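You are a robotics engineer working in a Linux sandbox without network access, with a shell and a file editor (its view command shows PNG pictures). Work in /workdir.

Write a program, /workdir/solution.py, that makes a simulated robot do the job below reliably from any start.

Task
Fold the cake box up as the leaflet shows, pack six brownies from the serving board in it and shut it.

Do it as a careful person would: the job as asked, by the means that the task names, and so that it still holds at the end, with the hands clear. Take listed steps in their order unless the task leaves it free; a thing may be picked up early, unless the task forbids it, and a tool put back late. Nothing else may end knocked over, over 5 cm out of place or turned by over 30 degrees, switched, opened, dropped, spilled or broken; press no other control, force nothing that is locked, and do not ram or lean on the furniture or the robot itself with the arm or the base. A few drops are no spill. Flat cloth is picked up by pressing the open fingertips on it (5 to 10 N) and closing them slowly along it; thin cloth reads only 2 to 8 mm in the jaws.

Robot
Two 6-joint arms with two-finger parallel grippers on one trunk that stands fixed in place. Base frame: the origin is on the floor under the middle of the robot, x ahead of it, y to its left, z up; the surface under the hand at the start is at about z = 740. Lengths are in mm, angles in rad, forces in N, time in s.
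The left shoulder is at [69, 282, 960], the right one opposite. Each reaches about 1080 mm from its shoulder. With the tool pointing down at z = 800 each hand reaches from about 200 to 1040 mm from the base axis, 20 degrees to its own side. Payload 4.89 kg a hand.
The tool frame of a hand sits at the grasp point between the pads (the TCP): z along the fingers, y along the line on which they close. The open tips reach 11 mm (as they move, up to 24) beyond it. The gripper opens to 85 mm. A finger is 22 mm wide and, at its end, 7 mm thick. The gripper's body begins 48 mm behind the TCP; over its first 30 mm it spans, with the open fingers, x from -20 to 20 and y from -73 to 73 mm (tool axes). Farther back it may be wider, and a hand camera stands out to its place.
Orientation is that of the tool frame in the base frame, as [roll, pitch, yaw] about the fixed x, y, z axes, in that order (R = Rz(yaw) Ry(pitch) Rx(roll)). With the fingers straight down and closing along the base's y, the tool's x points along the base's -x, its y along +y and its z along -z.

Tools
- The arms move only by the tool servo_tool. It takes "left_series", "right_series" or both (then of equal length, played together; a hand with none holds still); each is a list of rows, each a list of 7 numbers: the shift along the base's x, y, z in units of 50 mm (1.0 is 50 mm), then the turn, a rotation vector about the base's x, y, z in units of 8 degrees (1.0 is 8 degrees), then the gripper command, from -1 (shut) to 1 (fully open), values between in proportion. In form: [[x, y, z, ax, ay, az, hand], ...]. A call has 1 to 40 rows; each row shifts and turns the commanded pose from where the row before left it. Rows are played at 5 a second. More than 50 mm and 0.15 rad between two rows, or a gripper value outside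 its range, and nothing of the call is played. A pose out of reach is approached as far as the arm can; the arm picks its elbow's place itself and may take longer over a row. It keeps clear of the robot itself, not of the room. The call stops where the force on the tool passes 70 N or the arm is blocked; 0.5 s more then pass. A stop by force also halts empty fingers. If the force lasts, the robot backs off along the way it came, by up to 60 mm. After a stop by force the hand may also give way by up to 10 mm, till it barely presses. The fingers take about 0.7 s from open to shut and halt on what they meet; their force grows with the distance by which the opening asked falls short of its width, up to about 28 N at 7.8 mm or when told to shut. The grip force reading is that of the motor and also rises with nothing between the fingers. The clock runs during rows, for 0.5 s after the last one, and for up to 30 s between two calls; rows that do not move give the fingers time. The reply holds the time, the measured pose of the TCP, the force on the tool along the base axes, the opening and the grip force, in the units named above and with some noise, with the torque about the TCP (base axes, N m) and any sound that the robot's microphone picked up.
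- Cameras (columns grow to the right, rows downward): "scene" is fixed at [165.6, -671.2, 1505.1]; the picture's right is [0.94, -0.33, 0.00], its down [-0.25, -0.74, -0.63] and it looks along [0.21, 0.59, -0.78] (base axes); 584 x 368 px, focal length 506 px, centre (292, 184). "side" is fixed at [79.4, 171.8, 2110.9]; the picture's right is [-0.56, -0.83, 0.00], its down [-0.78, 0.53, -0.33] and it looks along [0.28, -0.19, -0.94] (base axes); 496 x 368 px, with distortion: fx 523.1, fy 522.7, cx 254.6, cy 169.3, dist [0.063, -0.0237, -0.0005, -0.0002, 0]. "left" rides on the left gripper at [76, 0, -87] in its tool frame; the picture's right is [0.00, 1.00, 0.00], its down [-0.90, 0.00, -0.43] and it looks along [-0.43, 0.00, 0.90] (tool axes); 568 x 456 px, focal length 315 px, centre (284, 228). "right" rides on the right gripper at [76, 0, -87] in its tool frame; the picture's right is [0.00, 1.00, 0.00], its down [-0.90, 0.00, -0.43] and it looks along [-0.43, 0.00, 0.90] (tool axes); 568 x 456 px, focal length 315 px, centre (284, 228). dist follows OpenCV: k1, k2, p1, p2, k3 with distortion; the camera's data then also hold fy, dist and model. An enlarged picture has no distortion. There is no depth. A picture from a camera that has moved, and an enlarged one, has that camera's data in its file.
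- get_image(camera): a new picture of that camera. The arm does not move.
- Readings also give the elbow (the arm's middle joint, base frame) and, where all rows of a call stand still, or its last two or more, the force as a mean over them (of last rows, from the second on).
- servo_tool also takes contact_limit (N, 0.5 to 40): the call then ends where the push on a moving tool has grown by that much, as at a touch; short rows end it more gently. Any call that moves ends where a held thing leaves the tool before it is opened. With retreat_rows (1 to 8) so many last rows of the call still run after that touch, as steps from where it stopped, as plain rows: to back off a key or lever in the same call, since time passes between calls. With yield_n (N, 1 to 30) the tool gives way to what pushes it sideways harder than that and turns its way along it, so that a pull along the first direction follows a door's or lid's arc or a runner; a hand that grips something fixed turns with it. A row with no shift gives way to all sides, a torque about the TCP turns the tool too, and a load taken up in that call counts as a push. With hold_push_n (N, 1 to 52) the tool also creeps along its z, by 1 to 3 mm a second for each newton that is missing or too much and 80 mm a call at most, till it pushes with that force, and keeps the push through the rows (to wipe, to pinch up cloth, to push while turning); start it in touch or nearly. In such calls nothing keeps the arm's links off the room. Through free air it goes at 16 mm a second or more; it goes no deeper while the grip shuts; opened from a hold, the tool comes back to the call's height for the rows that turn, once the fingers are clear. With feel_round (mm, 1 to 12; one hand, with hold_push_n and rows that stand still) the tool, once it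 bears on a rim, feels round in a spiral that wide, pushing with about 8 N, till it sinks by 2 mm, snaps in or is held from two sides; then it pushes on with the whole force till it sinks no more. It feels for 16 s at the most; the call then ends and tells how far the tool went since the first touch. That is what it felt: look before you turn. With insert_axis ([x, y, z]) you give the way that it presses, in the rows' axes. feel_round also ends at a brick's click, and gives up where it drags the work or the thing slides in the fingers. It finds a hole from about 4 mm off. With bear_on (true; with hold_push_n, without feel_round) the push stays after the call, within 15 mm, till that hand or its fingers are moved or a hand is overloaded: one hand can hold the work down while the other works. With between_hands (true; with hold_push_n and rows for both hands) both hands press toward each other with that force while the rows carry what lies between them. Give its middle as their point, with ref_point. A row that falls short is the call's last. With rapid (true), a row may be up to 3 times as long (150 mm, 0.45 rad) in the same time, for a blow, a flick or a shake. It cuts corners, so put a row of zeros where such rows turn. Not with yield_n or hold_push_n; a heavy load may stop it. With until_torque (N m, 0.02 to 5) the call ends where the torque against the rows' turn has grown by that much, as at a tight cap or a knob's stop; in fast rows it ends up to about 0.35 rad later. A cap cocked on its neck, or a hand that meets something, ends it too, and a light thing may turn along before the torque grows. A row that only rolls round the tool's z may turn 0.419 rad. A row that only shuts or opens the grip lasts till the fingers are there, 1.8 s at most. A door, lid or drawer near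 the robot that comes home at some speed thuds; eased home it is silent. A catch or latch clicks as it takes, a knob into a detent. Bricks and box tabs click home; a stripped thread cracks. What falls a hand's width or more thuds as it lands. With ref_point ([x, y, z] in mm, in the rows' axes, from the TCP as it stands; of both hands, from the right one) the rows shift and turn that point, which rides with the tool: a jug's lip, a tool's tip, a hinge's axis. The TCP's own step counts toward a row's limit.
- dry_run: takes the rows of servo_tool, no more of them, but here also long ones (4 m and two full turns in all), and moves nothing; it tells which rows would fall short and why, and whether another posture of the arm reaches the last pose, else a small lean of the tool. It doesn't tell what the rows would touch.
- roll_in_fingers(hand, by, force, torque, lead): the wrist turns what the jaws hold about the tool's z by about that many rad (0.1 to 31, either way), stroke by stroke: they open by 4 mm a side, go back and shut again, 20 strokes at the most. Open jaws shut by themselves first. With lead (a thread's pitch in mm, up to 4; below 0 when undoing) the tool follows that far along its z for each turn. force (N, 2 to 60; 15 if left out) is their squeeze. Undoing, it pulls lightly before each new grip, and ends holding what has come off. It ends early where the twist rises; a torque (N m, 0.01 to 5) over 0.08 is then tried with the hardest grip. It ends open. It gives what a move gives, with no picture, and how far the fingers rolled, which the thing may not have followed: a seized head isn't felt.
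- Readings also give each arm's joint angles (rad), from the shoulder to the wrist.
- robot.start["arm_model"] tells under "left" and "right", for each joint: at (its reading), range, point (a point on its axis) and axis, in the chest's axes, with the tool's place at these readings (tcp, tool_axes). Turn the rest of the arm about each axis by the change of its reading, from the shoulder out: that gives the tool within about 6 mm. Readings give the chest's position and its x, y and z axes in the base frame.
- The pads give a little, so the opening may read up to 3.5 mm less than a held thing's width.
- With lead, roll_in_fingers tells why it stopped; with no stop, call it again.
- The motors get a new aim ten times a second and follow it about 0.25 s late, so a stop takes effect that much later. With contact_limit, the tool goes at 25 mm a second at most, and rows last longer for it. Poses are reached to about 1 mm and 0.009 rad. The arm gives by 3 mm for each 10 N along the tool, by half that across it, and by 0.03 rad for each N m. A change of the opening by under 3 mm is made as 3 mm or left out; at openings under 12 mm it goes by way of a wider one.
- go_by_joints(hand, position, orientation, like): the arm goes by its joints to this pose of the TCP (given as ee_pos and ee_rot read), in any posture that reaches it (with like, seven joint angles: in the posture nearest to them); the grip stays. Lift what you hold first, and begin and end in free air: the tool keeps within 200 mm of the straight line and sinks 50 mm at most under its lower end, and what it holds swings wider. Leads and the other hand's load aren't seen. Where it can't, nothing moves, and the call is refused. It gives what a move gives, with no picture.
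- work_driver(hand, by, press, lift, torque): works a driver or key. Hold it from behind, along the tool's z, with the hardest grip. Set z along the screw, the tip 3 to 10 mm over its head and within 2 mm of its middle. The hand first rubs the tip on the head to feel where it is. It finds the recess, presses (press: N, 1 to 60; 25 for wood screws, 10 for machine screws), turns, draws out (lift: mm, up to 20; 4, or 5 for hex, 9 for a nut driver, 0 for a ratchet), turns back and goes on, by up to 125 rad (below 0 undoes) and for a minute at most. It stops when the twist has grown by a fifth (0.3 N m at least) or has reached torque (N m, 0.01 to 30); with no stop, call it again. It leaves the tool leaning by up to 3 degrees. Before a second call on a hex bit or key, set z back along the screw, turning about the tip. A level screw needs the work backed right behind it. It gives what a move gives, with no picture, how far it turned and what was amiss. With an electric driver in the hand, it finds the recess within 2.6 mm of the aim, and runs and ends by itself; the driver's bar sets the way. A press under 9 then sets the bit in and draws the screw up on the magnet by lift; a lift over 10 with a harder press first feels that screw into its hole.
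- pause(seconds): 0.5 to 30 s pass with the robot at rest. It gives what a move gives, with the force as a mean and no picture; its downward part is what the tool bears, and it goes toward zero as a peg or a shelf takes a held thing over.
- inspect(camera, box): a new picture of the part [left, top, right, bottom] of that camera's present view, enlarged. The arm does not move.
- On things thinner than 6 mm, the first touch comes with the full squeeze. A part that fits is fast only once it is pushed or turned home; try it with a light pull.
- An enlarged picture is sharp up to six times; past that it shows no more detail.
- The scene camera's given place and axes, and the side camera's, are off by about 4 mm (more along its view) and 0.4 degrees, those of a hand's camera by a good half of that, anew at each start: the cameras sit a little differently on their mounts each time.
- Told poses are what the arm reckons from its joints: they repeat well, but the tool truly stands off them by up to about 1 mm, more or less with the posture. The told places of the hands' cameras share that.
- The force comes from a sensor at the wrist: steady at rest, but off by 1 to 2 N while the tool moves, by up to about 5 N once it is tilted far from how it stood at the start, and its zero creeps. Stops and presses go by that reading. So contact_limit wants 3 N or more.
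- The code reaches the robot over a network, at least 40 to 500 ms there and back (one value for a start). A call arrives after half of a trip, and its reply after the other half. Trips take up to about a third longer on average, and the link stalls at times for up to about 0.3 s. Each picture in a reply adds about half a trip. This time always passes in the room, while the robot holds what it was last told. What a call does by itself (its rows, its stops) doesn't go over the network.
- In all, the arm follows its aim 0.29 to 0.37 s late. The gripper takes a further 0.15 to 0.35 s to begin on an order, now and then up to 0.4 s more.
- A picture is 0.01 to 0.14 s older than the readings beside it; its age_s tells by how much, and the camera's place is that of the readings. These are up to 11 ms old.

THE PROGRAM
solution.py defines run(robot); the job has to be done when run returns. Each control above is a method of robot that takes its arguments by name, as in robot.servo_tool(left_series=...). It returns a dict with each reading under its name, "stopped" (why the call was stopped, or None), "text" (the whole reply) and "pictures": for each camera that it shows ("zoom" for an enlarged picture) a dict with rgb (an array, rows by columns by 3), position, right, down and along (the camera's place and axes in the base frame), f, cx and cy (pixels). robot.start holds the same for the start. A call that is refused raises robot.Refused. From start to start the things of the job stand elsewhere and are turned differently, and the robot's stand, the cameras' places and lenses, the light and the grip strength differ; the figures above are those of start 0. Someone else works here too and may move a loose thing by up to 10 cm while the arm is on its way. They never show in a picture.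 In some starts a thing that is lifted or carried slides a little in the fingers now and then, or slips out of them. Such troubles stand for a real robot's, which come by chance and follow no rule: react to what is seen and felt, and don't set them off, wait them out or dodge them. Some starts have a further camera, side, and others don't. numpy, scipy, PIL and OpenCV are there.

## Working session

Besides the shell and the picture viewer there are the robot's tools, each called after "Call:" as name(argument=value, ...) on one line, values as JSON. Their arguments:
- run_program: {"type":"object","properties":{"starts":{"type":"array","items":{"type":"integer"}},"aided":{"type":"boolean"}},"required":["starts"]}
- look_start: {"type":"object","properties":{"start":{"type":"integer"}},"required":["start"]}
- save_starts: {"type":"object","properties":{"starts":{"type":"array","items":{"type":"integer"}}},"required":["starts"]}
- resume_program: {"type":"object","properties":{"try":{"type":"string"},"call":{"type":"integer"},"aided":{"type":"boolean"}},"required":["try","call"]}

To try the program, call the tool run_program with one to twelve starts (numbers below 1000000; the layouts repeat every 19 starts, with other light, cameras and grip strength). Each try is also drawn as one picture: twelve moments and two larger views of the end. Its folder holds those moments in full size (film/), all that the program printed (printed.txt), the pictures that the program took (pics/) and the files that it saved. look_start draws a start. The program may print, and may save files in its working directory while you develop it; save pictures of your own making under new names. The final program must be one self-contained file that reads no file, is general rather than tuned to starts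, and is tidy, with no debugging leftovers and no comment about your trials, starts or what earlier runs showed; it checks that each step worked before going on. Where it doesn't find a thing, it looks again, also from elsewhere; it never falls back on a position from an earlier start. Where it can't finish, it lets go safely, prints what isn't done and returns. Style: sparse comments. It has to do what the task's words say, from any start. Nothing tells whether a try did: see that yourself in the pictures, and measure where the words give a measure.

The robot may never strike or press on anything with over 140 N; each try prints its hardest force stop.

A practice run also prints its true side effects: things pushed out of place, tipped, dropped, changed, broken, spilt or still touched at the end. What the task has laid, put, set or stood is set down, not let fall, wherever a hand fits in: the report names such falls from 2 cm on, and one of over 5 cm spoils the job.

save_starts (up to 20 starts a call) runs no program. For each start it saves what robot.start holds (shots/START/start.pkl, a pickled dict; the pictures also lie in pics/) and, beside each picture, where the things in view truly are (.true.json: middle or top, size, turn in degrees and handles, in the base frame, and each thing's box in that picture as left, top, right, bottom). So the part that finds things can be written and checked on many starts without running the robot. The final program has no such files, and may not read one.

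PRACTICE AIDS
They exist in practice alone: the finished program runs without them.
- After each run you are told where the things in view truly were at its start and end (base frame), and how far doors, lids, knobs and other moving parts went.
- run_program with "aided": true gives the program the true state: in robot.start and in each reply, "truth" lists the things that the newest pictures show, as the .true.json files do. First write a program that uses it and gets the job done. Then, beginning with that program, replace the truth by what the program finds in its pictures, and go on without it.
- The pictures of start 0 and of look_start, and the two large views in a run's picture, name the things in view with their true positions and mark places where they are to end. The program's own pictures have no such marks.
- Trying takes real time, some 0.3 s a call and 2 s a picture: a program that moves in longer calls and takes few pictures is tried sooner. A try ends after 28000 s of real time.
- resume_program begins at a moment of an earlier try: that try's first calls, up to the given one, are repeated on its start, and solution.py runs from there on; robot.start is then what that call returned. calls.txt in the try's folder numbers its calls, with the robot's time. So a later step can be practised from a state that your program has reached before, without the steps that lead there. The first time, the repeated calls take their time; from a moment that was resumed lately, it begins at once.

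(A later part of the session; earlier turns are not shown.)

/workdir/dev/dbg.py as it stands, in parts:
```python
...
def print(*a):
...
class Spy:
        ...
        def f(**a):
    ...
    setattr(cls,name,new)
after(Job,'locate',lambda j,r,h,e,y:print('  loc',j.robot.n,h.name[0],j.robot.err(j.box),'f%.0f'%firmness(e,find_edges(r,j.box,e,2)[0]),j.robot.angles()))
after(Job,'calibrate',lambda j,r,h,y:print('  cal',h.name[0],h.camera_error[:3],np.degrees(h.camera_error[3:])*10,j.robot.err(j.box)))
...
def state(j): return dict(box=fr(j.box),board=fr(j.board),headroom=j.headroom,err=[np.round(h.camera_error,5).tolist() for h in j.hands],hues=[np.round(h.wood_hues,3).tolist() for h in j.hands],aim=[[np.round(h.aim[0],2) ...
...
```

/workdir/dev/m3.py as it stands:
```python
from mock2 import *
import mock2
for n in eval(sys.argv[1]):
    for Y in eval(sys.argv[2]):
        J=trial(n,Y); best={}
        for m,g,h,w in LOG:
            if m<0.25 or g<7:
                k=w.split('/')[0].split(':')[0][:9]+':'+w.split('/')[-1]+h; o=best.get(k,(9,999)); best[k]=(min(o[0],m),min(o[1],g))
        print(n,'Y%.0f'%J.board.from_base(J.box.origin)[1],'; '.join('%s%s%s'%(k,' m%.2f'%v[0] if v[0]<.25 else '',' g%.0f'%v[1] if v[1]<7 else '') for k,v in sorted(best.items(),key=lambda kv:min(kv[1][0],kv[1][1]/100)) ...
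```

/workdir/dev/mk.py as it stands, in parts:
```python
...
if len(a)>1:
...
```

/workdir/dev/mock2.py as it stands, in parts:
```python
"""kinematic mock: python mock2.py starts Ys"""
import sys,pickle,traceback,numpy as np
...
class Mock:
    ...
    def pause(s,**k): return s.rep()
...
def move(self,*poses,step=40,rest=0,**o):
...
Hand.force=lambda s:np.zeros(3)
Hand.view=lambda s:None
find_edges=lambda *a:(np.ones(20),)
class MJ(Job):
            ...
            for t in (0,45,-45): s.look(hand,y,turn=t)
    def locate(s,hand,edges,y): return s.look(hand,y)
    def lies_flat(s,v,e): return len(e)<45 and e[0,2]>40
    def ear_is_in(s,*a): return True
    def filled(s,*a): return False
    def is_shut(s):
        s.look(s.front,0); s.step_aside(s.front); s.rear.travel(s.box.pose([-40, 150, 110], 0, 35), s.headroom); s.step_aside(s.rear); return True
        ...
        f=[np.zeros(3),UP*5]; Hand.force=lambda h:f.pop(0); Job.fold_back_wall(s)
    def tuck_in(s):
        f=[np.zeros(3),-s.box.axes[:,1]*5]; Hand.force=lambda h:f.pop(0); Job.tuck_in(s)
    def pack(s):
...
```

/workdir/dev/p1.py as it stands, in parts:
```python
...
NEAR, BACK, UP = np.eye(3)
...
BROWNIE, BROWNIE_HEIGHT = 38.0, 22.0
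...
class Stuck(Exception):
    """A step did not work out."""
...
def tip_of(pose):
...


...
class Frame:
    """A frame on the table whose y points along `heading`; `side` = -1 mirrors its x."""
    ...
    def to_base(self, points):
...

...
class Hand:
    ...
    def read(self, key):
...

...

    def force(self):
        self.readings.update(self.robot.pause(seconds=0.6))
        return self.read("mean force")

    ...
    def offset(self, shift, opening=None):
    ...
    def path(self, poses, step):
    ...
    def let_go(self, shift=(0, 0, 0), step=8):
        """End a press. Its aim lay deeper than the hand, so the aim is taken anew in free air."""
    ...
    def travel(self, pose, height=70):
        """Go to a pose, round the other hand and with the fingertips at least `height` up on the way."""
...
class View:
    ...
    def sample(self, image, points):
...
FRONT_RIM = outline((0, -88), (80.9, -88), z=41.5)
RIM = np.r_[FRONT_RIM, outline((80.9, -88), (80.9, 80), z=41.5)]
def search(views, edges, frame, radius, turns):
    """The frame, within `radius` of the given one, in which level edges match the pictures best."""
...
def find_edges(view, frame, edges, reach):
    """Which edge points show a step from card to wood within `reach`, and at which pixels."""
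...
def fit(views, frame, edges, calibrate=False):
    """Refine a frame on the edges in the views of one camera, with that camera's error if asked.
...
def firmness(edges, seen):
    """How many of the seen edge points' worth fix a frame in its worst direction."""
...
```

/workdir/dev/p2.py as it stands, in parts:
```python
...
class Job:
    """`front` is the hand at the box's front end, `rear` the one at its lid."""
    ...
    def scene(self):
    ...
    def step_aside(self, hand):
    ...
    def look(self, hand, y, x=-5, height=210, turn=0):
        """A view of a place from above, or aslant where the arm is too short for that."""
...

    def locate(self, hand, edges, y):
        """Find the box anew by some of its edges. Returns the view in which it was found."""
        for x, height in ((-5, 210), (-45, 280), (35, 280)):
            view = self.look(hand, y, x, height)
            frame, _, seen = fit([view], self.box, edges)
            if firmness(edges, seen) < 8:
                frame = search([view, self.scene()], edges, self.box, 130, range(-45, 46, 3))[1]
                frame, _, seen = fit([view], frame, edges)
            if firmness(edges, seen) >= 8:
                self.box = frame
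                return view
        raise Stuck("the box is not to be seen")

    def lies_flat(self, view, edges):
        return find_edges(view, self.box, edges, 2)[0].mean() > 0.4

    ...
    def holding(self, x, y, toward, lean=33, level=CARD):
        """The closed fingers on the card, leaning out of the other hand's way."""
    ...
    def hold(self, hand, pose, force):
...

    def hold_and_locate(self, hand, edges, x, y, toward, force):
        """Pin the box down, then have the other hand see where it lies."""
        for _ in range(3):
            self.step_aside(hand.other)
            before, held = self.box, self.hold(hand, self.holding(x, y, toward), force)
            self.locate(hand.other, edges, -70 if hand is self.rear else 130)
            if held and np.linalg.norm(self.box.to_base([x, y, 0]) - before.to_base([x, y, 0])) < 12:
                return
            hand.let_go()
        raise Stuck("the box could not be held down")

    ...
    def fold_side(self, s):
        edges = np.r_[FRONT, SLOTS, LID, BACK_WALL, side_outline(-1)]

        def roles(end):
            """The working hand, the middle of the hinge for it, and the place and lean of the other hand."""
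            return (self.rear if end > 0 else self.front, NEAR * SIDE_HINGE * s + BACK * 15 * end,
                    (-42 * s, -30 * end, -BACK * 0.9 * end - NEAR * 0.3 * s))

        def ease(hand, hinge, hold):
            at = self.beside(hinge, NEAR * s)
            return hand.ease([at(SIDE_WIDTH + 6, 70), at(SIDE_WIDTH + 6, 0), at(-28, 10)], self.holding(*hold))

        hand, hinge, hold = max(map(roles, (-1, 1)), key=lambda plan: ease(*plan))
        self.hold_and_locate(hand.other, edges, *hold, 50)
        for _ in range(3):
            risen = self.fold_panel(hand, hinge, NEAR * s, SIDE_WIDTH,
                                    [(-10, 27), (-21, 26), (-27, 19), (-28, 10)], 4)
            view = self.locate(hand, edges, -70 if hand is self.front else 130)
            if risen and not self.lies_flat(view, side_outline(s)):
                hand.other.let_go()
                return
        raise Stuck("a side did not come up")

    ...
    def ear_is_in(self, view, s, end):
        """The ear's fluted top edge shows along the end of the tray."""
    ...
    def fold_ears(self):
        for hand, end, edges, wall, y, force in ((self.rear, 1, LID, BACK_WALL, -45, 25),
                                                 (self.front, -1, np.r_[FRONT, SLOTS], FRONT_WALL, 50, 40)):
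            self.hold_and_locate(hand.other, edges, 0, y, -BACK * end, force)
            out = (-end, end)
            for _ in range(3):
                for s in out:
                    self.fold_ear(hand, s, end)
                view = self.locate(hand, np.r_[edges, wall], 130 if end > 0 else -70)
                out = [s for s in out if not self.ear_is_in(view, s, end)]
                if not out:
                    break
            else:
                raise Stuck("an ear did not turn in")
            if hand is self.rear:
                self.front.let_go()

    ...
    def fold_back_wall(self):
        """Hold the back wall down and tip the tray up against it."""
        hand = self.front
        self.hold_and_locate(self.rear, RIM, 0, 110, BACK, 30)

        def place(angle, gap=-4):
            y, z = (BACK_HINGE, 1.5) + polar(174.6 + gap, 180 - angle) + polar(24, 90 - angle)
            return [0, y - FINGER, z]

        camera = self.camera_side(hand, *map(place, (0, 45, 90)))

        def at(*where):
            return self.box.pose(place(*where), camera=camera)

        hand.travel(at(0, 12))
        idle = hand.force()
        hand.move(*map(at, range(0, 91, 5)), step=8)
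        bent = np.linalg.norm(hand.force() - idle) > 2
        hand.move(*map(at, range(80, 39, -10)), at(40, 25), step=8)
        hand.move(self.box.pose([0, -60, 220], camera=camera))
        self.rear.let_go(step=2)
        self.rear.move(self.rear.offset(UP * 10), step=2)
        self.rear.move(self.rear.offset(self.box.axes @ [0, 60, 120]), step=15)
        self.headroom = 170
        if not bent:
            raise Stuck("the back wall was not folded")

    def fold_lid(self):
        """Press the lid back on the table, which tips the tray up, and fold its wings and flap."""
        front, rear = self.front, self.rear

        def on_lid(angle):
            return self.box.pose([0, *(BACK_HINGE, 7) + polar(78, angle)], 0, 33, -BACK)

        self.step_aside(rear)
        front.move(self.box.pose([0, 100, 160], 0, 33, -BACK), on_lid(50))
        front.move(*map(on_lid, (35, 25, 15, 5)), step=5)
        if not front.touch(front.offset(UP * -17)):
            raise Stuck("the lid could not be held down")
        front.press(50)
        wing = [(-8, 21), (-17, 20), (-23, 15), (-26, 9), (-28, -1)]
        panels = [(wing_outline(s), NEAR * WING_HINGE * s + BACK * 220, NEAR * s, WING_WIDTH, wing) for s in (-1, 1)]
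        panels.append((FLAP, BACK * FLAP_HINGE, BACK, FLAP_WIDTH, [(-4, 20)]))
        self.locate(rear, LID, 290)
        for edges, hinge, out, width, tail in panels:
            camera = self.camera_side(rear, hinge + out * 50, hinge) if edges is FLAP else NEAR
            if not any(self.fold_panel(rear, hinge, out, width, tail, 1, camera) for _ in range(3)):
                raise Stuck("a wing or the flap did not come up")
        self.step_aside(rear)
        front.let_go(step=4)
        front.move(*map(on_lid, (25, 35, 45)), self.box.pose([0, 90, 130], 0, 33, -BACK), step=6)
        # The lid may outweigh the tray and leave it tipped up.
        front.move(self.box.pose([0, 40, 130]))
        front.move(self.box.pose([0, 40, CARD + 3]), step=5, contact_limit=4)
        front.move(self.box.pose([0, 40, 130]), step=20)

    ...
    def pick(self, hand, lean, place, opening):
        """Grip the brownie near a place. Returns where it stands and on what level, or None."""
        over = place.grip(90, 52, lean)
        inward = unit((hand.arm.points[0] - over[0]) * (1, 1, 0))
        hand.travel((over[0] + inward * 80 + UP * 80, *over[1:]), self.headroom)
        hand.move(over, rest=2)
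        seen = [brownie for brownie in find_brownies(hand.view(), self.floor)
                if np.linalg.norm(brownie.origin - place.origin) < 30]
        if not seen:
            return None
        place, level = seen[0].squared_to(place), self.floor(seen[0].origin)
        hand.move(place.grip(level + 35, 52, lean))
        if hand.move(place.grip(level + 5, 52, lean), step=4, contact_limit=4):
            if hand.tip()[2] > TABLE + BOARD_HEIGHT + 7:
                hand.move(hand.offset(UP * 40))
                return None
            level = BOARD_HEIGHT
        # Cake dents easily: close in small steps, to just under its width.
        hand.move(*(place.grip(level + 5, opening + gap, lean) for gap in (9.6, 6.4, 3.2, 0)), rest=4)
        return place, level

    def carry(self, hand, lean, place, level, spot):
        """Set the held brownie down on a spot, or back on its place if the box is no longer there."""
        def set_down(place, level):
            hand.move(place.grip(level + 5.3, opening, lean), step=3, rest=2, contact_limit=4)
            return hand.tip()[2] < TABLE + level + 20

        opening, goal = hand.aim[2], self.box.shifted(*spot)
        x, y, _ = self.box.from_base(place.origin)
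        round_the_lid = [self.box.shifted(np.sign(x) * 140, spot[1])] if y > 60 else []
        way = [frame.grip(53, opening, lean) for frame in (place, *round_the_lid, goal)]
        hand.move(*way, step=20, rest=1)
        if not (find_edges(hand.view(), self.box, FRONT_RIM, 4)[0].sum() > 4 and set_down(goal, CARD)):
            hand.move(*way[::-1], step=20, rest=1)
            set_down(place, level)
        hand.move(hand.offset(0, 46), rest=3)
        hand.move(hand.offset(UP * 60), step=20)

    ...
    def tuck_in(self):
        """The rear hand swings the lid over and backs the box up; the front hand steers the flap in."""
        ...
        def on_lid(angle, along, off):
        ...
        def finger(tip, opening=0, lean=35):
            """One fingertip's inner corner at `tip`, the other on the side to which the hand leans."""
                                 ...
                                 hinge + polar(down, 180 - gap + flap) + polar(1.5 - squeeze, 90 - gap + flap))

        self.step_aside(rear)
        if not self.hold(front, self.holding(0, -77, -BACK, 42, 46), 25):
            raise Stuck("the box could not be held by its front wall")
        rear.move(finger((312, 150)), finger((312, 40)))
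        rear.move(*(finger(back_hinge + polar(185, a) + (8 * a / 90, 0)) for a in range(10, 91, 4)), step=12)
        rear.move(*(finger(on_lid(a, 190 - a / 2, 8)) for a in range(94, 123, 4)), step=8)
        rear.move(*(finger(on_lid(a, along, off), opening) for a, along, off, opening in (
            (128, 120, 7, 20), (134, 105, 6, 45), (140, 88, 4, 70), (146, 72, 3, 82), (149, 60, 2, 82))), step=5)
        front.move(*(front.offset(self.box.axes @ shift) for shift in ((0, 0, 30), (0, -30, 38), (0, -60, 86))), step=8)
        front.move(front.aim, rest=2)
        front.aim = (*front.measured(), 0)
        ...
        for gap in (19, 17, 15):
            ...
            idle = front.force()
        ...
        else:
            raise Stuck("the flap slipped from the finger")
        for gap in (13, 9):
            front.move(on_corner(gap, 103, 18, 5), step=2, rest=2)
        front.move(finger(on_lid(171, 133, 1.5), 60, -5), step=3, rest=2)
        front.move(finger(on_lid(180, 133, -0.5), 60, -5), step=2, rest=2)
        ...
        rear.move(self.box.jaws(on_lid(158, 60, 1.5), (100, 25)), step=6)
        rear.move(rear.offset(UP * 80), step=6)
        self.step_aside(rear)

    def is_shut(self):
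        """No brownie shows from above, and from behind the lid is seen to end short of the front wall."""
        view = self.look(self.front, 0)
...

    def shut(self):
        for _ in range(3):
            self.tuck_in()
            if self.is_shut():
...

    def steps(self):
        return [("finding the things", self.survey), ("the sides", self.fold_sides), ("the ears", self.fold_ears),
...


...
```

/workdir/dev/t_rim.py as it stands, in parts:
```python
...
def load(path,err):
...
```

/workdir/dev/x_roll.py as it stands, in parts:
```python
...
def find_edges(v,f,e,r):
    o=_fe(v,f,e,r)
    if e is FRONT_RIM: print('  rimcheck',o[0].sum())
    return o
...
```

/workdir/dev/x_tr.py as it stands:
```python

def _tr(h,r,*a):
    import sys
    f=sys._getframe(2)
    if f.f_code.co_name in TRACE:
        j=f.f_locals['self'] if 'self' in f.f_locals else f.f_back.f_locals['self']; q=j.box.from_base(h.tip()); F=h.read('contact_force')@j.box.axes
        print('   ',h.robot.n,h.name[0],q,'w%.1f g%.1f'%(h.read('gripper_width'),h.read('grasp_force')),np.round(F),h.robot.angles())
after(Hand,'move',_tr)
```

```bash
cd /workdir/dev; cat > t_low.py <<'E'
from t_rim import *
for r in sorted(glob.glob('../runs/094*')):
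    S=json.load(open(r+'/state.json')); st=S['7']; out=[]
    calls=[l.split() for l in open(r+'/calls.txt')]; gi=[int(c[0]) for c in calls if c[-1]=='get_image']
    pics=[p for p in sorted(glob.glob(r+'/pics/*.png')) if not os.path.basename(p).startswith('000')]
    for n,p in zip(gi,pics):
        if S['6']['call']<n<S['7']['call'] and 'scene' not in p:
            v=load(p,st['err']['right' in p]); box=Frame(*(S['6'] if '49' in r and n<296 else st)['box'])
            if v.origin[2]>740+175: continue
            pts=box.to_base(FRONT_RIM[:,:3]); L=v.sample(v.light,pts[None])[0]
            out.append('%d/%d/%d'%(find_edges(v,box,FRONT_RIM,4)[0].sum(),np.isfinite(L).sum(),(L>v.wood_light-1).sum()))
    print(r,out)
E
python t_low.py
```

```text
../runs/094_start38 ['18/40/18', '29/40/29', '32/33/33', '17/33/19', '16/20/17', '0/9/9']
../runs/094_start40 ['23/40/23', '34/40/34', '34/34/34', '24/37/23', '24/27/25', '9/17/17']
../runs/094_start49 ['18/40/18', '29/40/29', '32/34/34', '21/40/25', '2/28/24', '19/40/19', '23/28/25', '23/27/24', '15/16/16']
../runs/094_start50 ['18/40/18', '29/40/29', '33/33/33', '19/35/21', '18/23/19', '11/12/12']
```

```bash
cd /workdir/dev; python - <<'E'
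s=open('p2.py').read()
old=s[s.index('        for x, height in ((-5, 210), (-45, 280), (35, 280)):'):s.index('    def lies_flat(')]
new='''        for x, height in ((-5, 210), (-5, 210), (-45, 280), (35, 280), (-5, 210)):
            view = self.look(hand, y, x, height)
            frame, _, seen = fit([view], self.box, edges)
            if firmness(edges, seen) >= 8:
                self.box = frame
                return view
            frame = search([view, self.scene()], edges, self.box, 130, range(-45, 46, 3))[1]
            frame, _, seen = fit([view], frame, edges)
            if firmness(edges, seen) >= 8:
                self.box = frame
        raise Stuck("the box is not to be seen")

'''
s=s.replace(old,new)
s=s.replace('''(9.6, 6.4, 3.2, 0)), rest=4)
        return place, level
''','''(9.6, 6.4, 3.2, 0)), rest=4)
        for _ in range(3):
            hand.wait()
            if hand.read("gripper_width") < BROWNIE + 0.5:
                break
        return place, level

    def rim_in_place(self, view):
        """The front wall's top edge shows wherever the picture's border and the fingers allow."""
        in_view = view.sample(view.light, self.box.to_base([FRONT_RIM[:, :3]])) > view.wood_light - 1
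        return find_edges(view, self.box, FRONT_RIM, 4)[0].sum() >= 0.4 * in_view.sum()
''')
s=s.replace("find_edges(hand.view(), self.box, FRONT_RIM, 4)[0].sum() > 4 and","self.rim_in_place(hand.view()) and")
open('p2.py','w').write(s)
s=open('p1.py').read()
s=s.replace('''    def force(self):
        self.readings.update(self.robot.pause(seconds=0.6))
''','''    def wait(self):
        self.readings.update(self.robot.pause(seconds=0.6))

    def force(self):
        self.wait()
''')
open('p1.py','w').write(s)
s=open('mock2.py').read()
s=s.replace("    def ear_is_in(s,*a): return True\n","    def ear_is_in(s,*a): return True\n    def rim_in_place(s,*a): return True\n")
open('mock2.py','w').write(s)
s=open('x_roll.py').read()
s=s.replace("print('  rimcheck',o[0].sum())","print('  rimcheck',o[0].sum(),(v.sample(v.light,f.to_base([e[:,:3]]))>v.wood_light-1).sum())")
open('x_roll.py','w').write(s)
E
sed -n '/def tuck_in/,/def steps/p' p2.py | head -5; grep -n "tuck_in\|shut?\|STOP" ../runs/087_start40/log.txt | tail; sed -n '/DONE 6/,$p' ../runs/087_start40/log.txt | cut -c1-130 | head -90
```

```text
    def tuck_in(self):
        """The rear hand swings the lid over and backs the box up; the front hand steers the flap in."""
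        front, rear = self.front, self.rear
        back_hinge, lid_hinge = np.array([BACK_HINGE, 1.5]), np.array([BACK_HINGE, 1.5 + WALL])

142:  STOP 307 stopped in row 4 (left hand): the held thing left the tool; the commanded pose is now the measured one
146:  shut? False 0.77
166:  shut? False 0.81
186:  shut? False 0.82
DONE 6 packing call 285 t747 fw=89 inw=95 Lbe=82 Lfe=90 Ls=88 Rfe=90 Rs=89 wtop=84
    291 r [  2.1 314.   40.2] w0.0 g20.2 [-1.  1.  0.] fw=89 inw=88 Lfe=90 Ls=89 lidflap=46 Rfe=90 Rs=89 wtop=91
    293 r [  1.9  97.2 186.2] w0.0 g20.0 [-1.  1.  0.] fw=89 inw=88 Lfe=90 lid=6 lidflap=46 Rfe=90 Rlidwg=93 wtop=91
    294 r [  1.7  27.  153.6] w0.0 g19.4 [-1.  1.  1.] fw=89 inw=88 Lfe=90 lid=28 lidflap=46 Rfe=90 Rlidwg=93 wtop=91
    295 r [ 1.6 71.6 49. ] w82.8 g1.3 [-1.  1.  2.] bw=91 fw=89 inw=87 Lfe=90 lid=56 lidflap=46 Rbe=90 wtop=92
    296 l [  -1.9 -137.7  119.1] w0.0 g21.0 [ 0. -0. -2.] bw=91 Lbe=90 Llidwg=93 lid=57 lidflap=46 Rbe=90 Rlidwg=93 Rs=89
    297 l [  -2.  -137.6  119.2] w0.0 g20.6 [ 0. -0. -2.] bw=91 Lbe=90 Llidwg=93 lid=57 lidflap=46 Rbe=90 Rlidwg=93 Rs=89
    298 r [ 1.3 60.9 43.8] w68.8 g0.1 [-1.  2.  1.] bw=91 Lbe=90 Llidwg=93 lid=66 lidflap=46 Rbe=90 Rlidwg=93 Rs=89
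    299 l [ -0.1 -55.2 104.8] w46.8 g0.1 [0. 0. 0.] bw=91 Lbe=90 Llidwg=93 lid=65 lidflap=46 Rbe=90 Rlidwg=93 wtop=92
    300 l [  0.3 -60.5  88.2] w43.9 g0.8 [ 0. -0.  1.] bw=88 fw=89 inw=87 Lbe=89 lid=72 lidflap=47 Rbe=89 wtop=92
    301 l [  0.3 -57.6  82. ] w38.9 g0.1 [ 0. -1.  0.] bw=85 fw=89 inw=87 Lbe=89 lid=80 lidflap=50 Rbe=89 wtop=92
    302 l [  0.8 -52.5  78. ] w29.2 g0.1 [-0.  0.  0.] bw=89 fw=89 inw=87 Lbe=89 lid=81 lidflap=47 Rbe=89 wtop=92
    303 l [  0.5 -55.5  65.8] w29.2 g0.0 [-0. -1.  0.] bw=91 fw=89 inw=87 Lbe=90 lid=85 lidflap=46 Rbe=90 wtop=92
    304 l [  0. -58.  57.] w29.9 g0.0 [ 1. -2.  4.] bw=89 fw=89 inw=87 Lbe=89 lid=88 lidflap=22 Rbe=89 wtop=92
    305 l [  0.9 -73.8  60.2] w60.8 g0.2 [ 0.  0. -0.] bw=88 fw=89 inw=87 Lbe=89 lid=83 lidflap=40 Rbe=89 wtop=92
    306 l [  0.5 -75.1  43.4] w61.6 g5.3 [ 2.  1. 15.] bw=88 fw=89 inw=87 Lbe=89 lidflap=20 Rbe=89 Rfe=90 wtop=92
  STOP 307 stopped in row 4 (left hand): the held thing left the tool; the commanded pose is now the measured one
    308 l [ -0.1 -75.5  79. ] w60.1 g0.1 [ 0.  0. -0.] bw=85 fw=89 inw=87 Lbe=89 lid=78 lidflap=35 Rbe=89 wtop=92
    309 r [ 2.  67.6 43.7] w79.6 g0.0 [-1.  0.  1.] bw=85 fw=89 inw=87 Lbe=89 lid=78 lidflap=35 Rbe=89 wtop=92
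    310 r [  1.8  67.7 124.2] w79.6 g0.1 [-1. -0.  0.] bw=85 fw=89 inw=87 Lfe=90 lid=78 lidflap=35 Rfe=90 wtop=92
  shut? False 0.77
  loc 315 l [-0.8  0.7] 0.4 f31 inw=87 Llidwg=93 Ls=89 lid=53 lidflap=36 Rlidwg=93 Rs=89 wtop=92
    321 r [  2.6 314.   40. ] w0.0 g19.5 [-1.  0.  0.] fw=89 inw=87 Lfe=90 Ls=89 lid=53 Rfe=90 Rs=89 wtop=92
    323 r [  2.8  97.3 185.8] w0.0 g19.4 [-1.  1.  0.] fw=89 inw=87 Lfe=90 lid=53 lidflap=36 Rfe=90 Rlidwg=93 wtop=92
    324 r [  2.   27.4 153.1] w0.0 g19.4 [-1.  1.  0.] fw=89 inw=87 Lfe=90 lid=63 lidflap=36 Rfe=90 Rlidwg=93 wtop=92
    325 r [ 1.  72.3 65.7] w85.7 g8.7 [-0.  8. 30.] bw=74 fw=89 inw=84 Lfe=90 lid=64 Rbe=110 Rfe=90 wtop=94
    326 l [   0.5 -137.5  118.9] w0.0 g20.9 [ 0. -1. -2.] bw=81 Lbe=89 Llidwg=93 lid=68 lidflap=36 Rbe=89 Rlidwg=93 wtop=94
    327 l [   0.6 -137.4  118.8] w0.0 g20.7 [ 0. -0. -1.] bw=81 Lbe=89 Llidwg=93 lid=68 lidflap=36 Rbe=89 Rlidwg=93 wtop=94
    328 r [ 1.9 61.5 44.5] w68.8 g0.3 [-1.  2.  0.] bw=84 Lbe=89 Llidwg=93 lid=74 lidflap=36 Rbe=89 Rlidwg=92 Rs=92
    329 l [ -0.  -55.3 105.2] w46.8 g0.1 [-0.  1.  0.] bw=84 Lbe=89 Llidwg=93 lid=74 lidflap=36 Rbe=89 Rlidwg=92 wtop=94
    330 l [ -0.3 -60.1  89. ] w46.8 g0.4 [-0.  1.  1.] bw=84 fw=89 inw=84 Lbe=89 lid=76 lidflap=42 Rbe=89 wtop=94
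    331 l [  0.  -58.1  82. ] w38.5 g0.4 [ 0. -0.  0.] bw=85 fw=89 inw=84 Lbe=89 lid=80 lidflap=48 Rbe=89 wtop=94
    332 l [ -0.1 -52.9  78.3] w28.8 g0.0 [ 0. -0. -0.] bw=87 fw=89 inw=84 Lbe=89 lid=83 lidflap=45 Rbe=89 wtop=94
    333 l [ -0.1 -55.2  65.6] w28.8 g0.2 [ 1. -0. -0.] bw=88 fw=89 inw=84 Lbe=89 lid=87 lidflap=45 Rbe=89 wtop=94
    334 l [ -0.5 -57.3  57. ] w29.2 g0.1 [ 0. -2.  4.] bw=88 fw=89 inw=84 Lbe=89 lid=90 lidflap=18 Rbe=89 wtop=94
    335 l [  0.  -73.5  61. ] w60.8 g0.0 [ 0. -0.  1.] bw=88 fw=89 inw=84 Lbe=89 lid=83 lidflap=37 Rbe=89 wtop=94
    336 l [ -0.1 -74.5  40.8] w61.6 g2.4 [1. 1. 7.] bw=87 fw=89 inw=84 Lfe=90 lid=92 lidflap=-1 Rfe=90 wtop=94
    337 l [ -0.1 -75.   79.5] w60.8 g0.1 [ 0.  1. -0.] bw=87 fw=89 inw=84 Lbe=89 lid=76 lidflap=17 Rbe=89 wtop=94
    338 r [ 1.4 68.  44.2] w79.6 g0.0 [-1.  0.  0.] bw=86 fw=89 inw=84 Lbe=89 lid=77 lidflap=17 Rbe=89 wtop=94
    339 r [  1.7  68.4 123.8] w79.6 g0.0 [-1.  0. -1.] bw=86 fw=89 inw=84 Lfe=90 lid=77 lidflap=17 Rfe=90 wtop=94
  shut? False 0.81
  loc 344 l [-1.9  0.2] 0.4 f27 inw=84 Llidwg=93 Ls=92 lid=55 lidflap=18 Rlidwg=92 Rs=92 wtop=94
    350 r [  2.1 314.7  39.8] w0.0 g22.1 [-1. -0.  1.] fw=89 inw=84 Lfe=90 Ls=92 lid=55 Rfe=90 Rs=92 wtop=94
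    352 r [  2.   97.3 186.2] w0.0 g20.9 [-1.  0. -0.] fw=89 inw=84 Lfe=90 lid=55 lidflap=18 Rfe=90 Rlidwg=92 wtop=95
    353 r [  2.   28.  153.4] w0.0 g21.7 [-1.  0.  0.] fw=89 inw=84 Lfe=90 lid=64 lidflap=18 Rfe=90 Rlidwg=92 wtop=95
    354 r [ 0.7 72.6 69. ] w85.7 g8.8 [-1.  9. 34.] bw=71 fw=89 inw=84 Lfe=90 lid=64 Rbe=107 Rfe=90 wtop=95
    355 l [   1.3 -136.1  118.9] w0.0 g21.6 [-0. -0. -2.] bw=81 Lbe=89 Llidwg=90 lid=68 lidflap=18 Rbe=89 Rlidwg=90 wtop=95
    356 l [   1.3 -136.   118.8] w0.0 g21.8 [-0. -0. -1.] bw=81 Lbe=89 Llidwg=90 lid=68 lidflap=18 Rbe=89 Rlidwg=90 wtop=95
    357 r [ 1.4 61.8 44.2] w68.0 g0.1 [-1.  1.  1.] bw=84 Lbe=89 Llidwg=90 lid=74 lidflap=18 Rbe=89 Rlidwg=90 Rs=92
    358 l [ -0.6 -55.4 105.4] w47.2 g0.1 [-0.  1.  0.] bw=84 Lbe=89 Llidwg=90 lid=74 lidflap=18 Rbe=89 Rlidwg=90 wtop=95
    359 l [ -0.6 -60.6  88.8] w43.9 g0.1 [-0.  0.  0.] bw=85 fw=89 inw=84 Lbe=89 lid=78 lidflap=22 Rbe=89 wtop=95
    360 l [ -0.6 -58.2  82.5] w39.2 g0.4 [-1. -0.  1.] bw=85 fw=89 inw=84 Lbe=89 lid=82 lidflap=22 Rbe=89 wtop=95
    361 l [ -0.2 -52.9  78.5] w29.2 g0.0 [0. 0. 0.] bw=86 fw=89 inw=84 Lbe=89 lid=84 lidflap=22 Rbe=89 wtop=95
    362 l [ -0.6 -55.5  66.1] w29.2 g0.1 [-0. -0. -0.] bw=87 fw=89 inw=84 Lbe=89 lid=88 lidflap=22 Rbe=89 wtop=95
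    363 l [ -0.5 -56.4  56.8] w29.2 g0.1 [ 1. -1.  3.] bw=87 fw=89 inw=84 Lbe=89 lid=92 lidflap=9 Rbe=89 wtop=95
    364 l [ -0.2 -73.7  60.8] w60.5 g0.1 [0. 1. 0.] bw=86 fw=89 inw=84 Lbe=89 lid=85 lidflap=21 Rbe=89 wtop=95
    365 l [ -0.4 -75.3  41.1] w61.2 g2.5 [1. 0. 7.] bw=87 fw=89 inw=84 lid=93 lidflap=-3 Rbe=89 Rfe=90 wtop=95
    366 l [ -0.4 -75.4  79.2] w60.5 g0.5 [ 0.  0. -1.] bw=86 fw=89 inw=84 Lbe=89 lid=78 lidflap=15 Rbe=89 wtop=95
    367 r [ 1.5 67.5 44.2] w79.2 g0.1 [-0.  0.  0.] bw=86 fw=89 inw=84 Lbe=89 lid=78 lidflap=15 Rbe=89 wtop=95
    368 r [  1.6  67.7 123.7] w79.2 g0.0 [-1.  0.  0.] bw=86 fw=89 inw=84 Lfe=90 lid=78 lidflap=15 Rfe=90 wtop=95
  shut? False 0.82
  loc 373 l [-1.8  0.9] 0.4 f26 inw=84 Llidwg=90 Ls=92 lid=56 lidflap=16 Rlidwg=90 Rs=92 wtop=95
FAIL Stuck('the lid did not stay shut') call 373 inw=84 Llidwg=90 Ls=92 lid=56 lidflap=16 Rlidwg=90 Rs=92 wtop=95 [('shut', 1066)]
```

```bash
cd /workdir/dev; python - <<'E'
s=open('p2.py').read()
s=s.replace('''    def tuck_in(self):
        """The rear hand swings the lid over and backs the box up; the front hand steers the flap in."""
''','''    def tuck_in(self, slack):
        """The rear hand swings the lid over and backs the box up; the front hand steers the flap in.

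        `slack` is how far the back wall may lean out when the lid has come over.
        """
''')
s=s.replace("rear.move(*(finger(on_lid(a, along, off), opening) for a, along, off, opening in (","rear.move(*(finger(on_lid(a, along - slack, off), opening) for a, along, off, opening in (")
s=s.replace('''        for _ in range(3):
            self.tuck_in()
''','''        for slack in (0, 20, 20):
            self.tuck_in(slack)
''')
open('p2.py','w').write(s)
s=open('mock2.py').read()
s=s.replace("def tuck_in(s):","def tuck_in(s,k):").replace("Job.tuck_in(s)","Job.tuck_in(s,k)")
open('mock2.py','w').write(s)
E
cat > x_exp.py <<'E'
TRACE=['tuck_in']
def _sh(self):
    self.locate(self.front, RIM, 0)
    for slack in (20, 20):
        self.tuck_in(slack)
        if self.is_shut(): return
        self.locate(self.front, RIM, 0)
    raise Stuck('no')
Job.shut=_sh
E
python mk.py 7 87:40 7 @315 x_tr.py x_roll.py x_exp.py
```

```text
087_start40 call 285
```

Call:
resume_program(try="087_start40", call=315, aided=true)

```text
start 40: the program ran to its end; ended at 910 s after 37 calls; force stops 0; side effects: brownie box back is still touched; brownie box lid is still touched; picture: runs/096_start40/film.png
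truly, at the start (base frame, mm): cake box middle [568.0, 36.0, 741.0], turned 102.0 degrees; brownie middle [892.0, 58.0, 759.0], turned -134.0 degrees; cake box inside top [566.0, 36.0, 743.0], turned 102.0 degrees; brownie middle [791.0, -45.0, 759.0], turned -136.0 degrees; brownie middle [842.0, 7.0, 759.0], turned -141.0 degrees; brownie middle [734.0, -89.0, 759.0], turned -132.0 degrees; brownie middle [632.0, -191.0, 759.0], turned -135.0 degrees; brownie middle [683.0, -140.0, 759.0], turned -139.0 degrees; cake box right front ear middle [652.0, 157.0, 741.0], turned to 0.0 degrees (shut 90.0, open 0.0); leaflet middle [938.0, -201.0, 873.0], turned -129.0 degrees; cake box right side middle [547.0, 136.0, 741.0], turned to 0.0 degrees (shut 90.0, open 0.0); cake box inner wall middle [716.0, 67.0, 741.0], turned to -0.0 degrees (shut 90.0, open 0.0); cake box wall top middle [694.0, 63.0, 741.0], turned to -0.0 degrees (shut 90.0, open 0.0); cake box front wall middle [672.0, 58.0, 741.0], turned to -0.0 degrees (shut 90.0, open 0.0); serving board middle [764.0, -68.0, 744.0], turned -137.0 degrees; cake box left side middle [588.0, -63.0, 741.0], turned to 0.0 degrees (shut 90.0, open 0.0)
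truly, at the end (base frame, mm): cake box middle [660.0, 101.0, 741.0], turned 134.0 degrees; brownie middle [650.0, 156.0, 754.0], turned -137.0 degrees; cake box inside top [659.0, 100.0, 743.0], turned 134.0 degrees; brownie middle [682.0, 122.0, 754.0], turned -137.0 degrees; brownie middle [713.0, 89.0, 754.0], turned -137.0 degrees; brownie middle [605.0, 113.0, 754.0], turned -137.0 degrees; brownie middle [637.0, 80.0, 754.0], turned -137.0 degrees; brownie middle [669.0, 46.0, 754.0], turned -137.0 degrees; cake box back wall middle [597.0, 41.0, 761.0], turned to 88.2 degrees (shut 90.0, open 0.0); cake box lid flap middle [723.0, 161.0, 784.0], turned to 41.3 degrees (shut 90.0, open 0.0); cake box wall top middle [721.0, 159.0, 780.0], turned to 94.3 degrees (shut 90.0, open 0.0); cake box lid middle [656.0, 97.0, 787.0], turned to 87.4 degrees (shut 90.0, open 0.0); cake box inner wall middle [718.0, 156.0, 761.0], turned to 84.7 degrees (shut 90.0, open 0.0); cake box front wall middle [723.0, 161.0, 761.0], turned to 89.3 degrees (shut 90.0, open 0.0); cake box right back ear middle [559.0, 86.0, 760.0], turned to 89.4 degrees (shut 90.0, open 0.0); cake box left back ear middle [640.0, 1.0, 760.0], turned to 89.4 degrees (shut 90.0, open 0.0)
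truly, parts that move: cake box right front ear turns from 90 (shut) to 0 (open) degrees: 0 at the start, 0 to 89.5 on the way, 89.5 at the end; cake box right side turns from 90 (shut) to 0 (open) degrees: 0 at the start, 0 to 92 on the way, 92 at the end; cake box inner wall turns from 90 (shut) to 0 (open) degrees: -0 at the start, -0 to 94.7 on the way, 84.7 at the end; cake box wall top turns from 90 (shut) to 0 (open) degrees: -0 at the start, -0 to 94.4 on the way, 94.3 at the end; cake box front wall turns from 90 (shut) to 0 (open) degrees: -0 at the start, -0 to 89.3 on the way, 89.3 at the end; cake box left side turns from 90 (shut) to 0 (open) degrees: 0 at the start, 0 to 89.2 on the way, 89.2 at the end; cake box left back ear turns from 90 (shut) to 0 (open) degrees: 81.6 at the start, 81.6 to 109.1 on the way, 89.4 at the end; cake box right back ear turns from 90 (shut) to 0 (open) degrees: 82.5 at the start, 82.5 to 109.2 on the way, 89.4 at the end
FAIL Stuck('the flap slipped from the finger') call 352 bw=88 fw=89 inw=85 Lbe=89 lid=87 lidflap=41 Rbe=89 wtop=94 [('_sh', 1271), ('tuck_in', 1111)]
```

```bash
cd /workdir; cut -c1-130 runs/096_start40/log.txt
```

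```text
  loc 318 l [-0.7  0.9] 0.3 f28 inw=87 Llidwg=93 Ls=89 lid=53 lidflap=36 Rlidwg=93 Rs=89 wtop=92
    324 r [  0.1 311.9  40.2] w0.0 g20.1 [-1.  0.  0.] fw=89 inw=87 Llidwg=93 Ls=89 lid=53 Rfe=90 Rs=89 wtop=92
    326 r [ -0.1  94.7 186. ] w0.0 g19.6 [-1.  1. -0.] fw=89 inw=87 Llidwg=93 lid=53 lidflap=36 Rfe=90 Rlidwg=93 wtop=92
    327 r [  0.1  24.8 153.9] w0.0 g20.3 [-1.  1.  1.] fw=89 inw=87 Llidwg=93 lid=64 lidflap=36 Rfe=90 Rlidwg=93 wtop=92
    328 r [-0.3 88.1 54.2] w85.7 g8.5 [-2.  9. 28.] bw=72 fw=89 inw=85 Lbe=109 lid=64 Rbe=109 Rfe=90 wtop=94
    329 l [  -0.  -137.4  118.4] w0.0 g20.8 [ 0. -1. -1.] bw=82 Lbe=89 Llidwg=93 lid=69 lidflap=36 Rbe=89 Rlidwg=92 wtop=94
    330 l [  -0.  -137.2  118.3] w0.0 g20.7 [-0. -1. -1.] bw=82 Lbe=89 Llidwg=93 lid=69 lidflap=36 Rbe=89 Rlidwg=92 wtop=94
    331 r [-0.5 59.9 44.4] w68.8 g1.1 [-1.  2.  0.] bw=84 Lbe=89 Llidwg=93 lid=74 lidflap=36 Rbe=89 Rlidwg=92 Rs=92
    332 l [ -0.6 -58.9 103.7] w54.7 g0.2 [0. 1. 0.] bw=84 Lbe=89 Llidwg=93 lid=74 lidflap=36 Rbe=89 Rlidwg=92 wtop=94
    334 l [ -0.3 -63.4  85.6] w51.8 g0.3 [0. 0. 0.] bw=84 fw=89 inw=85 Lbe=89 lid=77 lidflap=46 Rbe=89 wtop=94
    335 l [  0.2 -62.   80.8] w49.3 g0.1 [ 0. -1.  0.] bw=85 fw=89 inw=85 Lbe=89 lid=79 lidflap=50 Rbe=89 wtop=94
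    336 l [ -0.3 -59.1  78.4] w43.6 g0.3 [ 0. -1.  0.] bw=85 fw=89 inw=85 Lbe=89 lid=82 lidflap=52 Rbe=89 wtop=94
    337 l [ -0.1 -53.8  76.4] w32.4 g0.0 [-0. -0. -0.] bw=87 fw=89 inw=85 Lbe=89 lid=84 lidflap=45 Rbe=89 wtop=94
    339 l [ -0.1 -58.8 103.5] w54.4 g0.1 [-0.  0.  0.] bw=84 Lbe=89 Llidwg=92 lid=74 lidflap=45 Rbe=89 Rlidwg=92 wtop=94
    341 l [ -0.2 -65.2  80.6] w51.5 g0.4 [0. 0. 0.] bw=84 fw=89 inw=85 Lbe=89 lid=78 lidflap=47 Rbe=89 wtop=94
    342 l [ -0.7 -63.3  75.1] w48.2 g0.2 [ 0. -1.  0.] bw=85 fw=89 inw=85 Lbe=89 lid=81 lidflap=50 Rbe=89 wtop=94
    343 l [ -0.9 -60.   73. ] w43.9 g0.6 [ 0. -1. -0.] bw=86 fw=89 inw=85 Lbe=89 lid=84 lidflap=51 Rbe=89 wtop=94
    344 l [ -0.5 -55.   71.4] w33.1 g0.1 [-0. -0. -0.] bw=88 fw=89 inw=85 Lbe=89 lid=86 lidflap=45 Rbe=89 wtop=94
    346 l [ -0.4 -58.8 103.6] w54.4 g0.0 [-0.  0.  0.] bw=84 Lbe=89 Llidwg=92 lid=74 lidflap=45 Rbe=89 Rlidwg=92 wtop=94
    348 l [ -1.2 -66.5  75.3] w51.5 g0.6 [ 0.  1. -0.] bw=85 fw=89 inw=85 Lbe=89 lid=80 lidflap=46 Rbe=89 wtop=94
    349 l [ -0.9 -64.3  69.6] w49.0 g0.1 [-0. -1.  0.] bw=85 fw=89 inw=85 Lbe=89 lid=83 lidflap=51 Rbe=89 wtop=94
    350 l [ -1.2 -61.7  67.8] w43.9 g0.6 [-0. -1. -0.] bw=86 fw=89 inw=85 Lbe=89 lid=85 lidflap=52 Rbe=89 wtop=94
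    351 l [ -1.  -56.   66.3] w33.1 g0.0 [-0. -0.  0.] bw=88 fw=89 inw=85 Lbe=89 lid=87 lidflap=41 Rbe=89 wtop=94
FAIL Stuck('the flap slipped from the finger') call 352 bw=88 fw=89 inw=85 Lbe=89 lid=87 lidflap=41 Rbe=89 wtop=94 [('_sh', 1271),
```

```bash
cd /workdir; for f in runs/091_*/log.txt runs/09[34]_*/log.txt; do grep -q "DONE 6" $f && echo ${f:5:11} $(sed -n '/DONE 6/,$p' $f | grep "^    " | python3 -c "
import sys,re
o=[]
for l in sys.stdin:
    g=lambda k:(re.search(' '+k+r'=(-?\d+)',l) or [0,'-'])[1]
    F=re.findall(r'\[(.*?)\]',l)[1].replace('.','').split()
    o.append('%s/%s(%s,%s)'%(g('lid'),g('lidflap'),F[1],F[2]))
print(len(o),' '.join(o[7:-3]))"); done
```

```text
091_start42 19 65/52(-1,0) 69/52(0,1) 73/60(-0,1) 76/71(-1,1) 78/93(-2,1) 82/98(-1,2) 85/97(-2,1) 86/88(0,-0) 94/85(-1,1)
091_start45 19 65/51(-1,-0) 69/54(-0,-0) 75/61(-1,-0) 76/76(-2,-1) 78/99(-6,-0) 81/103(-4,1) 85/104(-5,-0) 86/88(-1,-1) 94/85(-1,-0)
091_start47 19 64/50(0,-1) 69/56(-0,0) 76/59(-0,0) 78/70(-2,1) 78/93(-3,1) 82/96(-5,2) 85/96(-4,1) 86/88(0,-1) 94/85(-0,1)
091_start48 19 65/52(0,-0) 69/54(1,1) 72/65(-1,1) 74/79(-2,2) 78/100(-5,2) 81/108(-5,3) 85/108(-5,3) 86/88(-0,0) 94/86(-2,2)
091_start51 19 65/49(1,1) 70/54(0,1) 76/59(-0,2) 77/74(-3,1) 78/97(-5,1) 82/106(-6,3) 85/106(-3,1) 86/88(0,1) 94/85(-0,2)
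091_start52 19 66/51(1,0) 69/51(0,1) 74/58(0,1) 77/69(-1,1) 78/90(-3,1) 81/94(-5,3) 85/94(-5,2) 85/88(0,-0) 94/85(1,2)
091_start53 19 67/48(-0,-1) 71/54(-0,1) 78/57(-2,1) 78/75(-2,1) 78/97(-4,1) 82/106(-5,2) 85/106(-4,2) 86/88(-0,-1) 94/85(-1,2)
091_start54 19 65/54(-0,1) 68/55(-0,2) 74/63(-1,2) 76/77(-2,3) 77/100(-4,4) 81/106(-4,4) 85/106(-4,4) 86/88(-0,1) 94/86(-1,4)
093_start49 19 65/51(-0,1) 69/54(-1,1) 75/59(-1,2) 77/74(-3,2) 78/97(-6,3) 81/103(-8,3) 85/104(-7,2) 86/88(-0,1) 94/85(-0,2)
094_start38 19 65/50(0,1) 70/52(0,2) 76/57(1,2) 78/72(-1,2) 78/95(-3,3) 82/103(-3,3) 85/103(-3,2) 86/88(1,1) 94/85(-0,2)
094_start40 19 65/48(0,0) 71/53(0,0) 77/58(-1,0) 78/75(-3,1) 78/99(-5,1) 82/104(-4,1) 85/104(-4,1) 86/88(0,-1) 94/85(0,1)
094_start49 19 66/51(0,2) 69/54(-0,2) 75/60(-2,2) 77/76(-3,3) 78/98(-5,2) 82/108(-6,4) 85/108(-7,2) 86/88(-1,1) 94/85(-1,1)
094_start50 19 64/48(-1,1) 70/54(-0,1) 78/55(-0,2) 78/70(-2,0) 78/95(-4,0) 82/103(-3,1) 86/103(-3,1) 86/88(0,0) 94/85(-0,1)
```

```bash
cd /workdir/dev; python - <<'E'
s=open('p2.py').read()
def rep(a,b):
    global s
    assert s.count(a)==1,(s.count(a),a)
    s=s.replace(a,b)
rep('''    def tuck_in(self, slack):
        """The rear hand swings the lid over and backs the box up; the front hand steers the flap in.

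        `slack` is how far the back wall may lean out when the lid has come over.
        """
''','''    def shut(self):
        """The rear hand swings the lid over and backs the box up; the front hand steers the flap in."""
''')
rep("along - slack","along")
rep('''        self.step_aside(rear)
        if not self.hold(front, self.holding(0, -77, -BACK, 42, 46), 25):
            raise Stuck("the box could not be held by its front wall")
        rear.move(finger((312, 150)), finger((312, 40)))
''','''        self.hold_and_locate(front, RIM, (0, -77, -BACK, 42, 46), 25, look_at=60)
        rear.travel(finger((312, 40)), self.headroom)
''')
rep('''                break
        else:
            raise Stuck("the flap slipped from the finger")
''','''                break
''')
rep('''        rear.move(rear.offset(UP * 80), step=6)
        self.step_aside(rear)
''','''        rear.move(rear.offset(UP * 80), step=6)
        self.step_aside(rear)
        if not self.is_shut():
            raise Stuck("the lid did not stay shut")
''')
rep(s[s.index("    def shut(self):\n        for slack"):s.index("    def steps(self)")],"")
rep('''    def hold_and_locate(self, hand, edges, x, y, toward, force):
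        """Pin the box down, then have the other hand see where it lies."""
        for _ in range(3):
            self.step_aside(hand.other)
            before, held = self.box, self.hold(hand, self.holding(x, y, toward), force)
            self.locate(hand.other, edges, -70 if hand is self.rear else 130)
            if held and np.linalg.norm(self.box.to_base([x, y, 0]) - before.to_base([x, y, 0])) < 12:
                return
            hand.let_go()
''','''    def hold_and_locate(self, hand, edges, hold, force, look_at=None):
        """Pin the box down, then have the other hand see where it lies."""
        for _ in range(3):
            self.step_aside(hand.other)
            pose = self.holding(*hold)
            held = self.hold(hand, pose, force)
            self.locate(hand.other, edges, look_at)
            if held and np.linalg.norm(tip_of(self.holding(*hold)) - tip_of(pose)) < 12:
                return
            hand.let_go()
''')
rep('''    def locate(self, hand, edges, y):
        """Find the box anew by some of its edges. Returns the view in which it was found."""
''','''    def locate(self, hand, edges, y=None):
        """Find the box anew by some of its edges, seen from over y or the hand's own end. Returns the view."""
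        if y is None:
            y = -70 if hand is self.front else 130
''')
rep("self.hold_and_locate(hand.other, edges, *hold, 50)","self.hold_and_locate(hand.other, edges, hold, 50)")
rep("view = self.locate(hand, edges, -70 if hand is self.front else 130)","view = self.locate(hand, edges)")
rep("self.hold_and_locate(hand.other, edges, 0, y, -BACK * end, force)","self.hold_and_locate(hand.other, edges, (0, y, -BACK * end), force)")
rep("view = self.locate(hand, np.r_[edges, wall], 130 if end > 0 else -70)","view = self.locate(hand, np.r_[edges, wall])")
rep("self.hold_and_locate(self.rear, RIM, 0, 110, BACK, 30)","self.hold_and_locate(self.rear, RIM, (0, 110, BACK), 30)")
open('p2.py','w').write(s)
s=open('mock2.py').read()
rep("def tuck_in(s,k):","def shut(s):"); rep("Job.tuck_in(s,k)","Job.shut(s)")
rep("def locate(s,hand,edges,y): return s.look(hand,y)","def locate(s,hand,edges,y=None): return s.look(hand,(-70 if hand is s.front else 130) if y is None else y)")
rep("Hand.view=lambda s:None","Hand.view=lambda s:None\nHand.wait=lambda s:None")
open('mock2.py','w').write(s)
s=open('dbg.py').read()
rep("lambda j,r,h,e,y:print('  loc'","lambda j,r,h,e,*y:print('  loc'")
open('dbg.py','w').write(s)
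s=open('x_roll.py').read()
rep("'tuck_in'","'shut'")
open('x_roll.py','w').write(s)
E
python m3.py "range(38,57)" "[0]"
```

```text
38 Y-50 fold_lid:fold_panel:177r m0.17; shut:shut:575r m0.12; shut:shut:574r m0.13; roll_fron:roll_front:358l m0.16
39 Y-0 
40 Y-30 shut:shut:574r m0.22
41 Y-110 shut:shut:574r m0.23
42 Y-10 
43 Y-50 
44 Y-10 fold_lid:fold_panel:184r m0.25; fold_lid:fold_panel:179r m0.25
45 Y0 
46 Y-70 roll_fron:crease_front:334l m0.22
47 Y-170 shut:shut:574r m0.23
48 Y-0 
49 Y-10 
50 Y-150 
51 Y-10 shut:shut:579l m0.19; shut:shut:580l m0.19; pick:pick:466l m0.23
52 Y-170 shut:shut:574r m0.23
53 Y-90 
54 Y-28 fold_back:fold_back_wall:395r m0.23; shut:shut:574l m0.17
55 Y-110 
56 Y-10 
```

```bash
cd /workdir/dev; python mk.py 7 x_tr.py x_roll.py; python smoke.py; awk 'length>112{print FILENAME":"FNR": "length}' p1.py p2.py; python -m pyflakes <(cat p1.py p2.py) 2>&1 | head
```

```text
FAIL Refused('smoke end') call 12  [('survey', 622), ('calibrate', 629), ('look', 578), ('travel', 314), ('move', 260), ('play', 269), ('f', 1171), ('f', 12)]
smoke ok
p1.py:91: 113
p2.py:60: 115
p2.py:131: 117
p2.py:172: 114
p2.py:231: 113
p2.py:243: 126
p2.py:352: 116
p2.py:420: 117
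p2.py:519: 115
p2.py:578: 113
p2.py:579: 120
p2.py:583: 119
p2.py:617: 114
python3.13: No module named pyflakes
```

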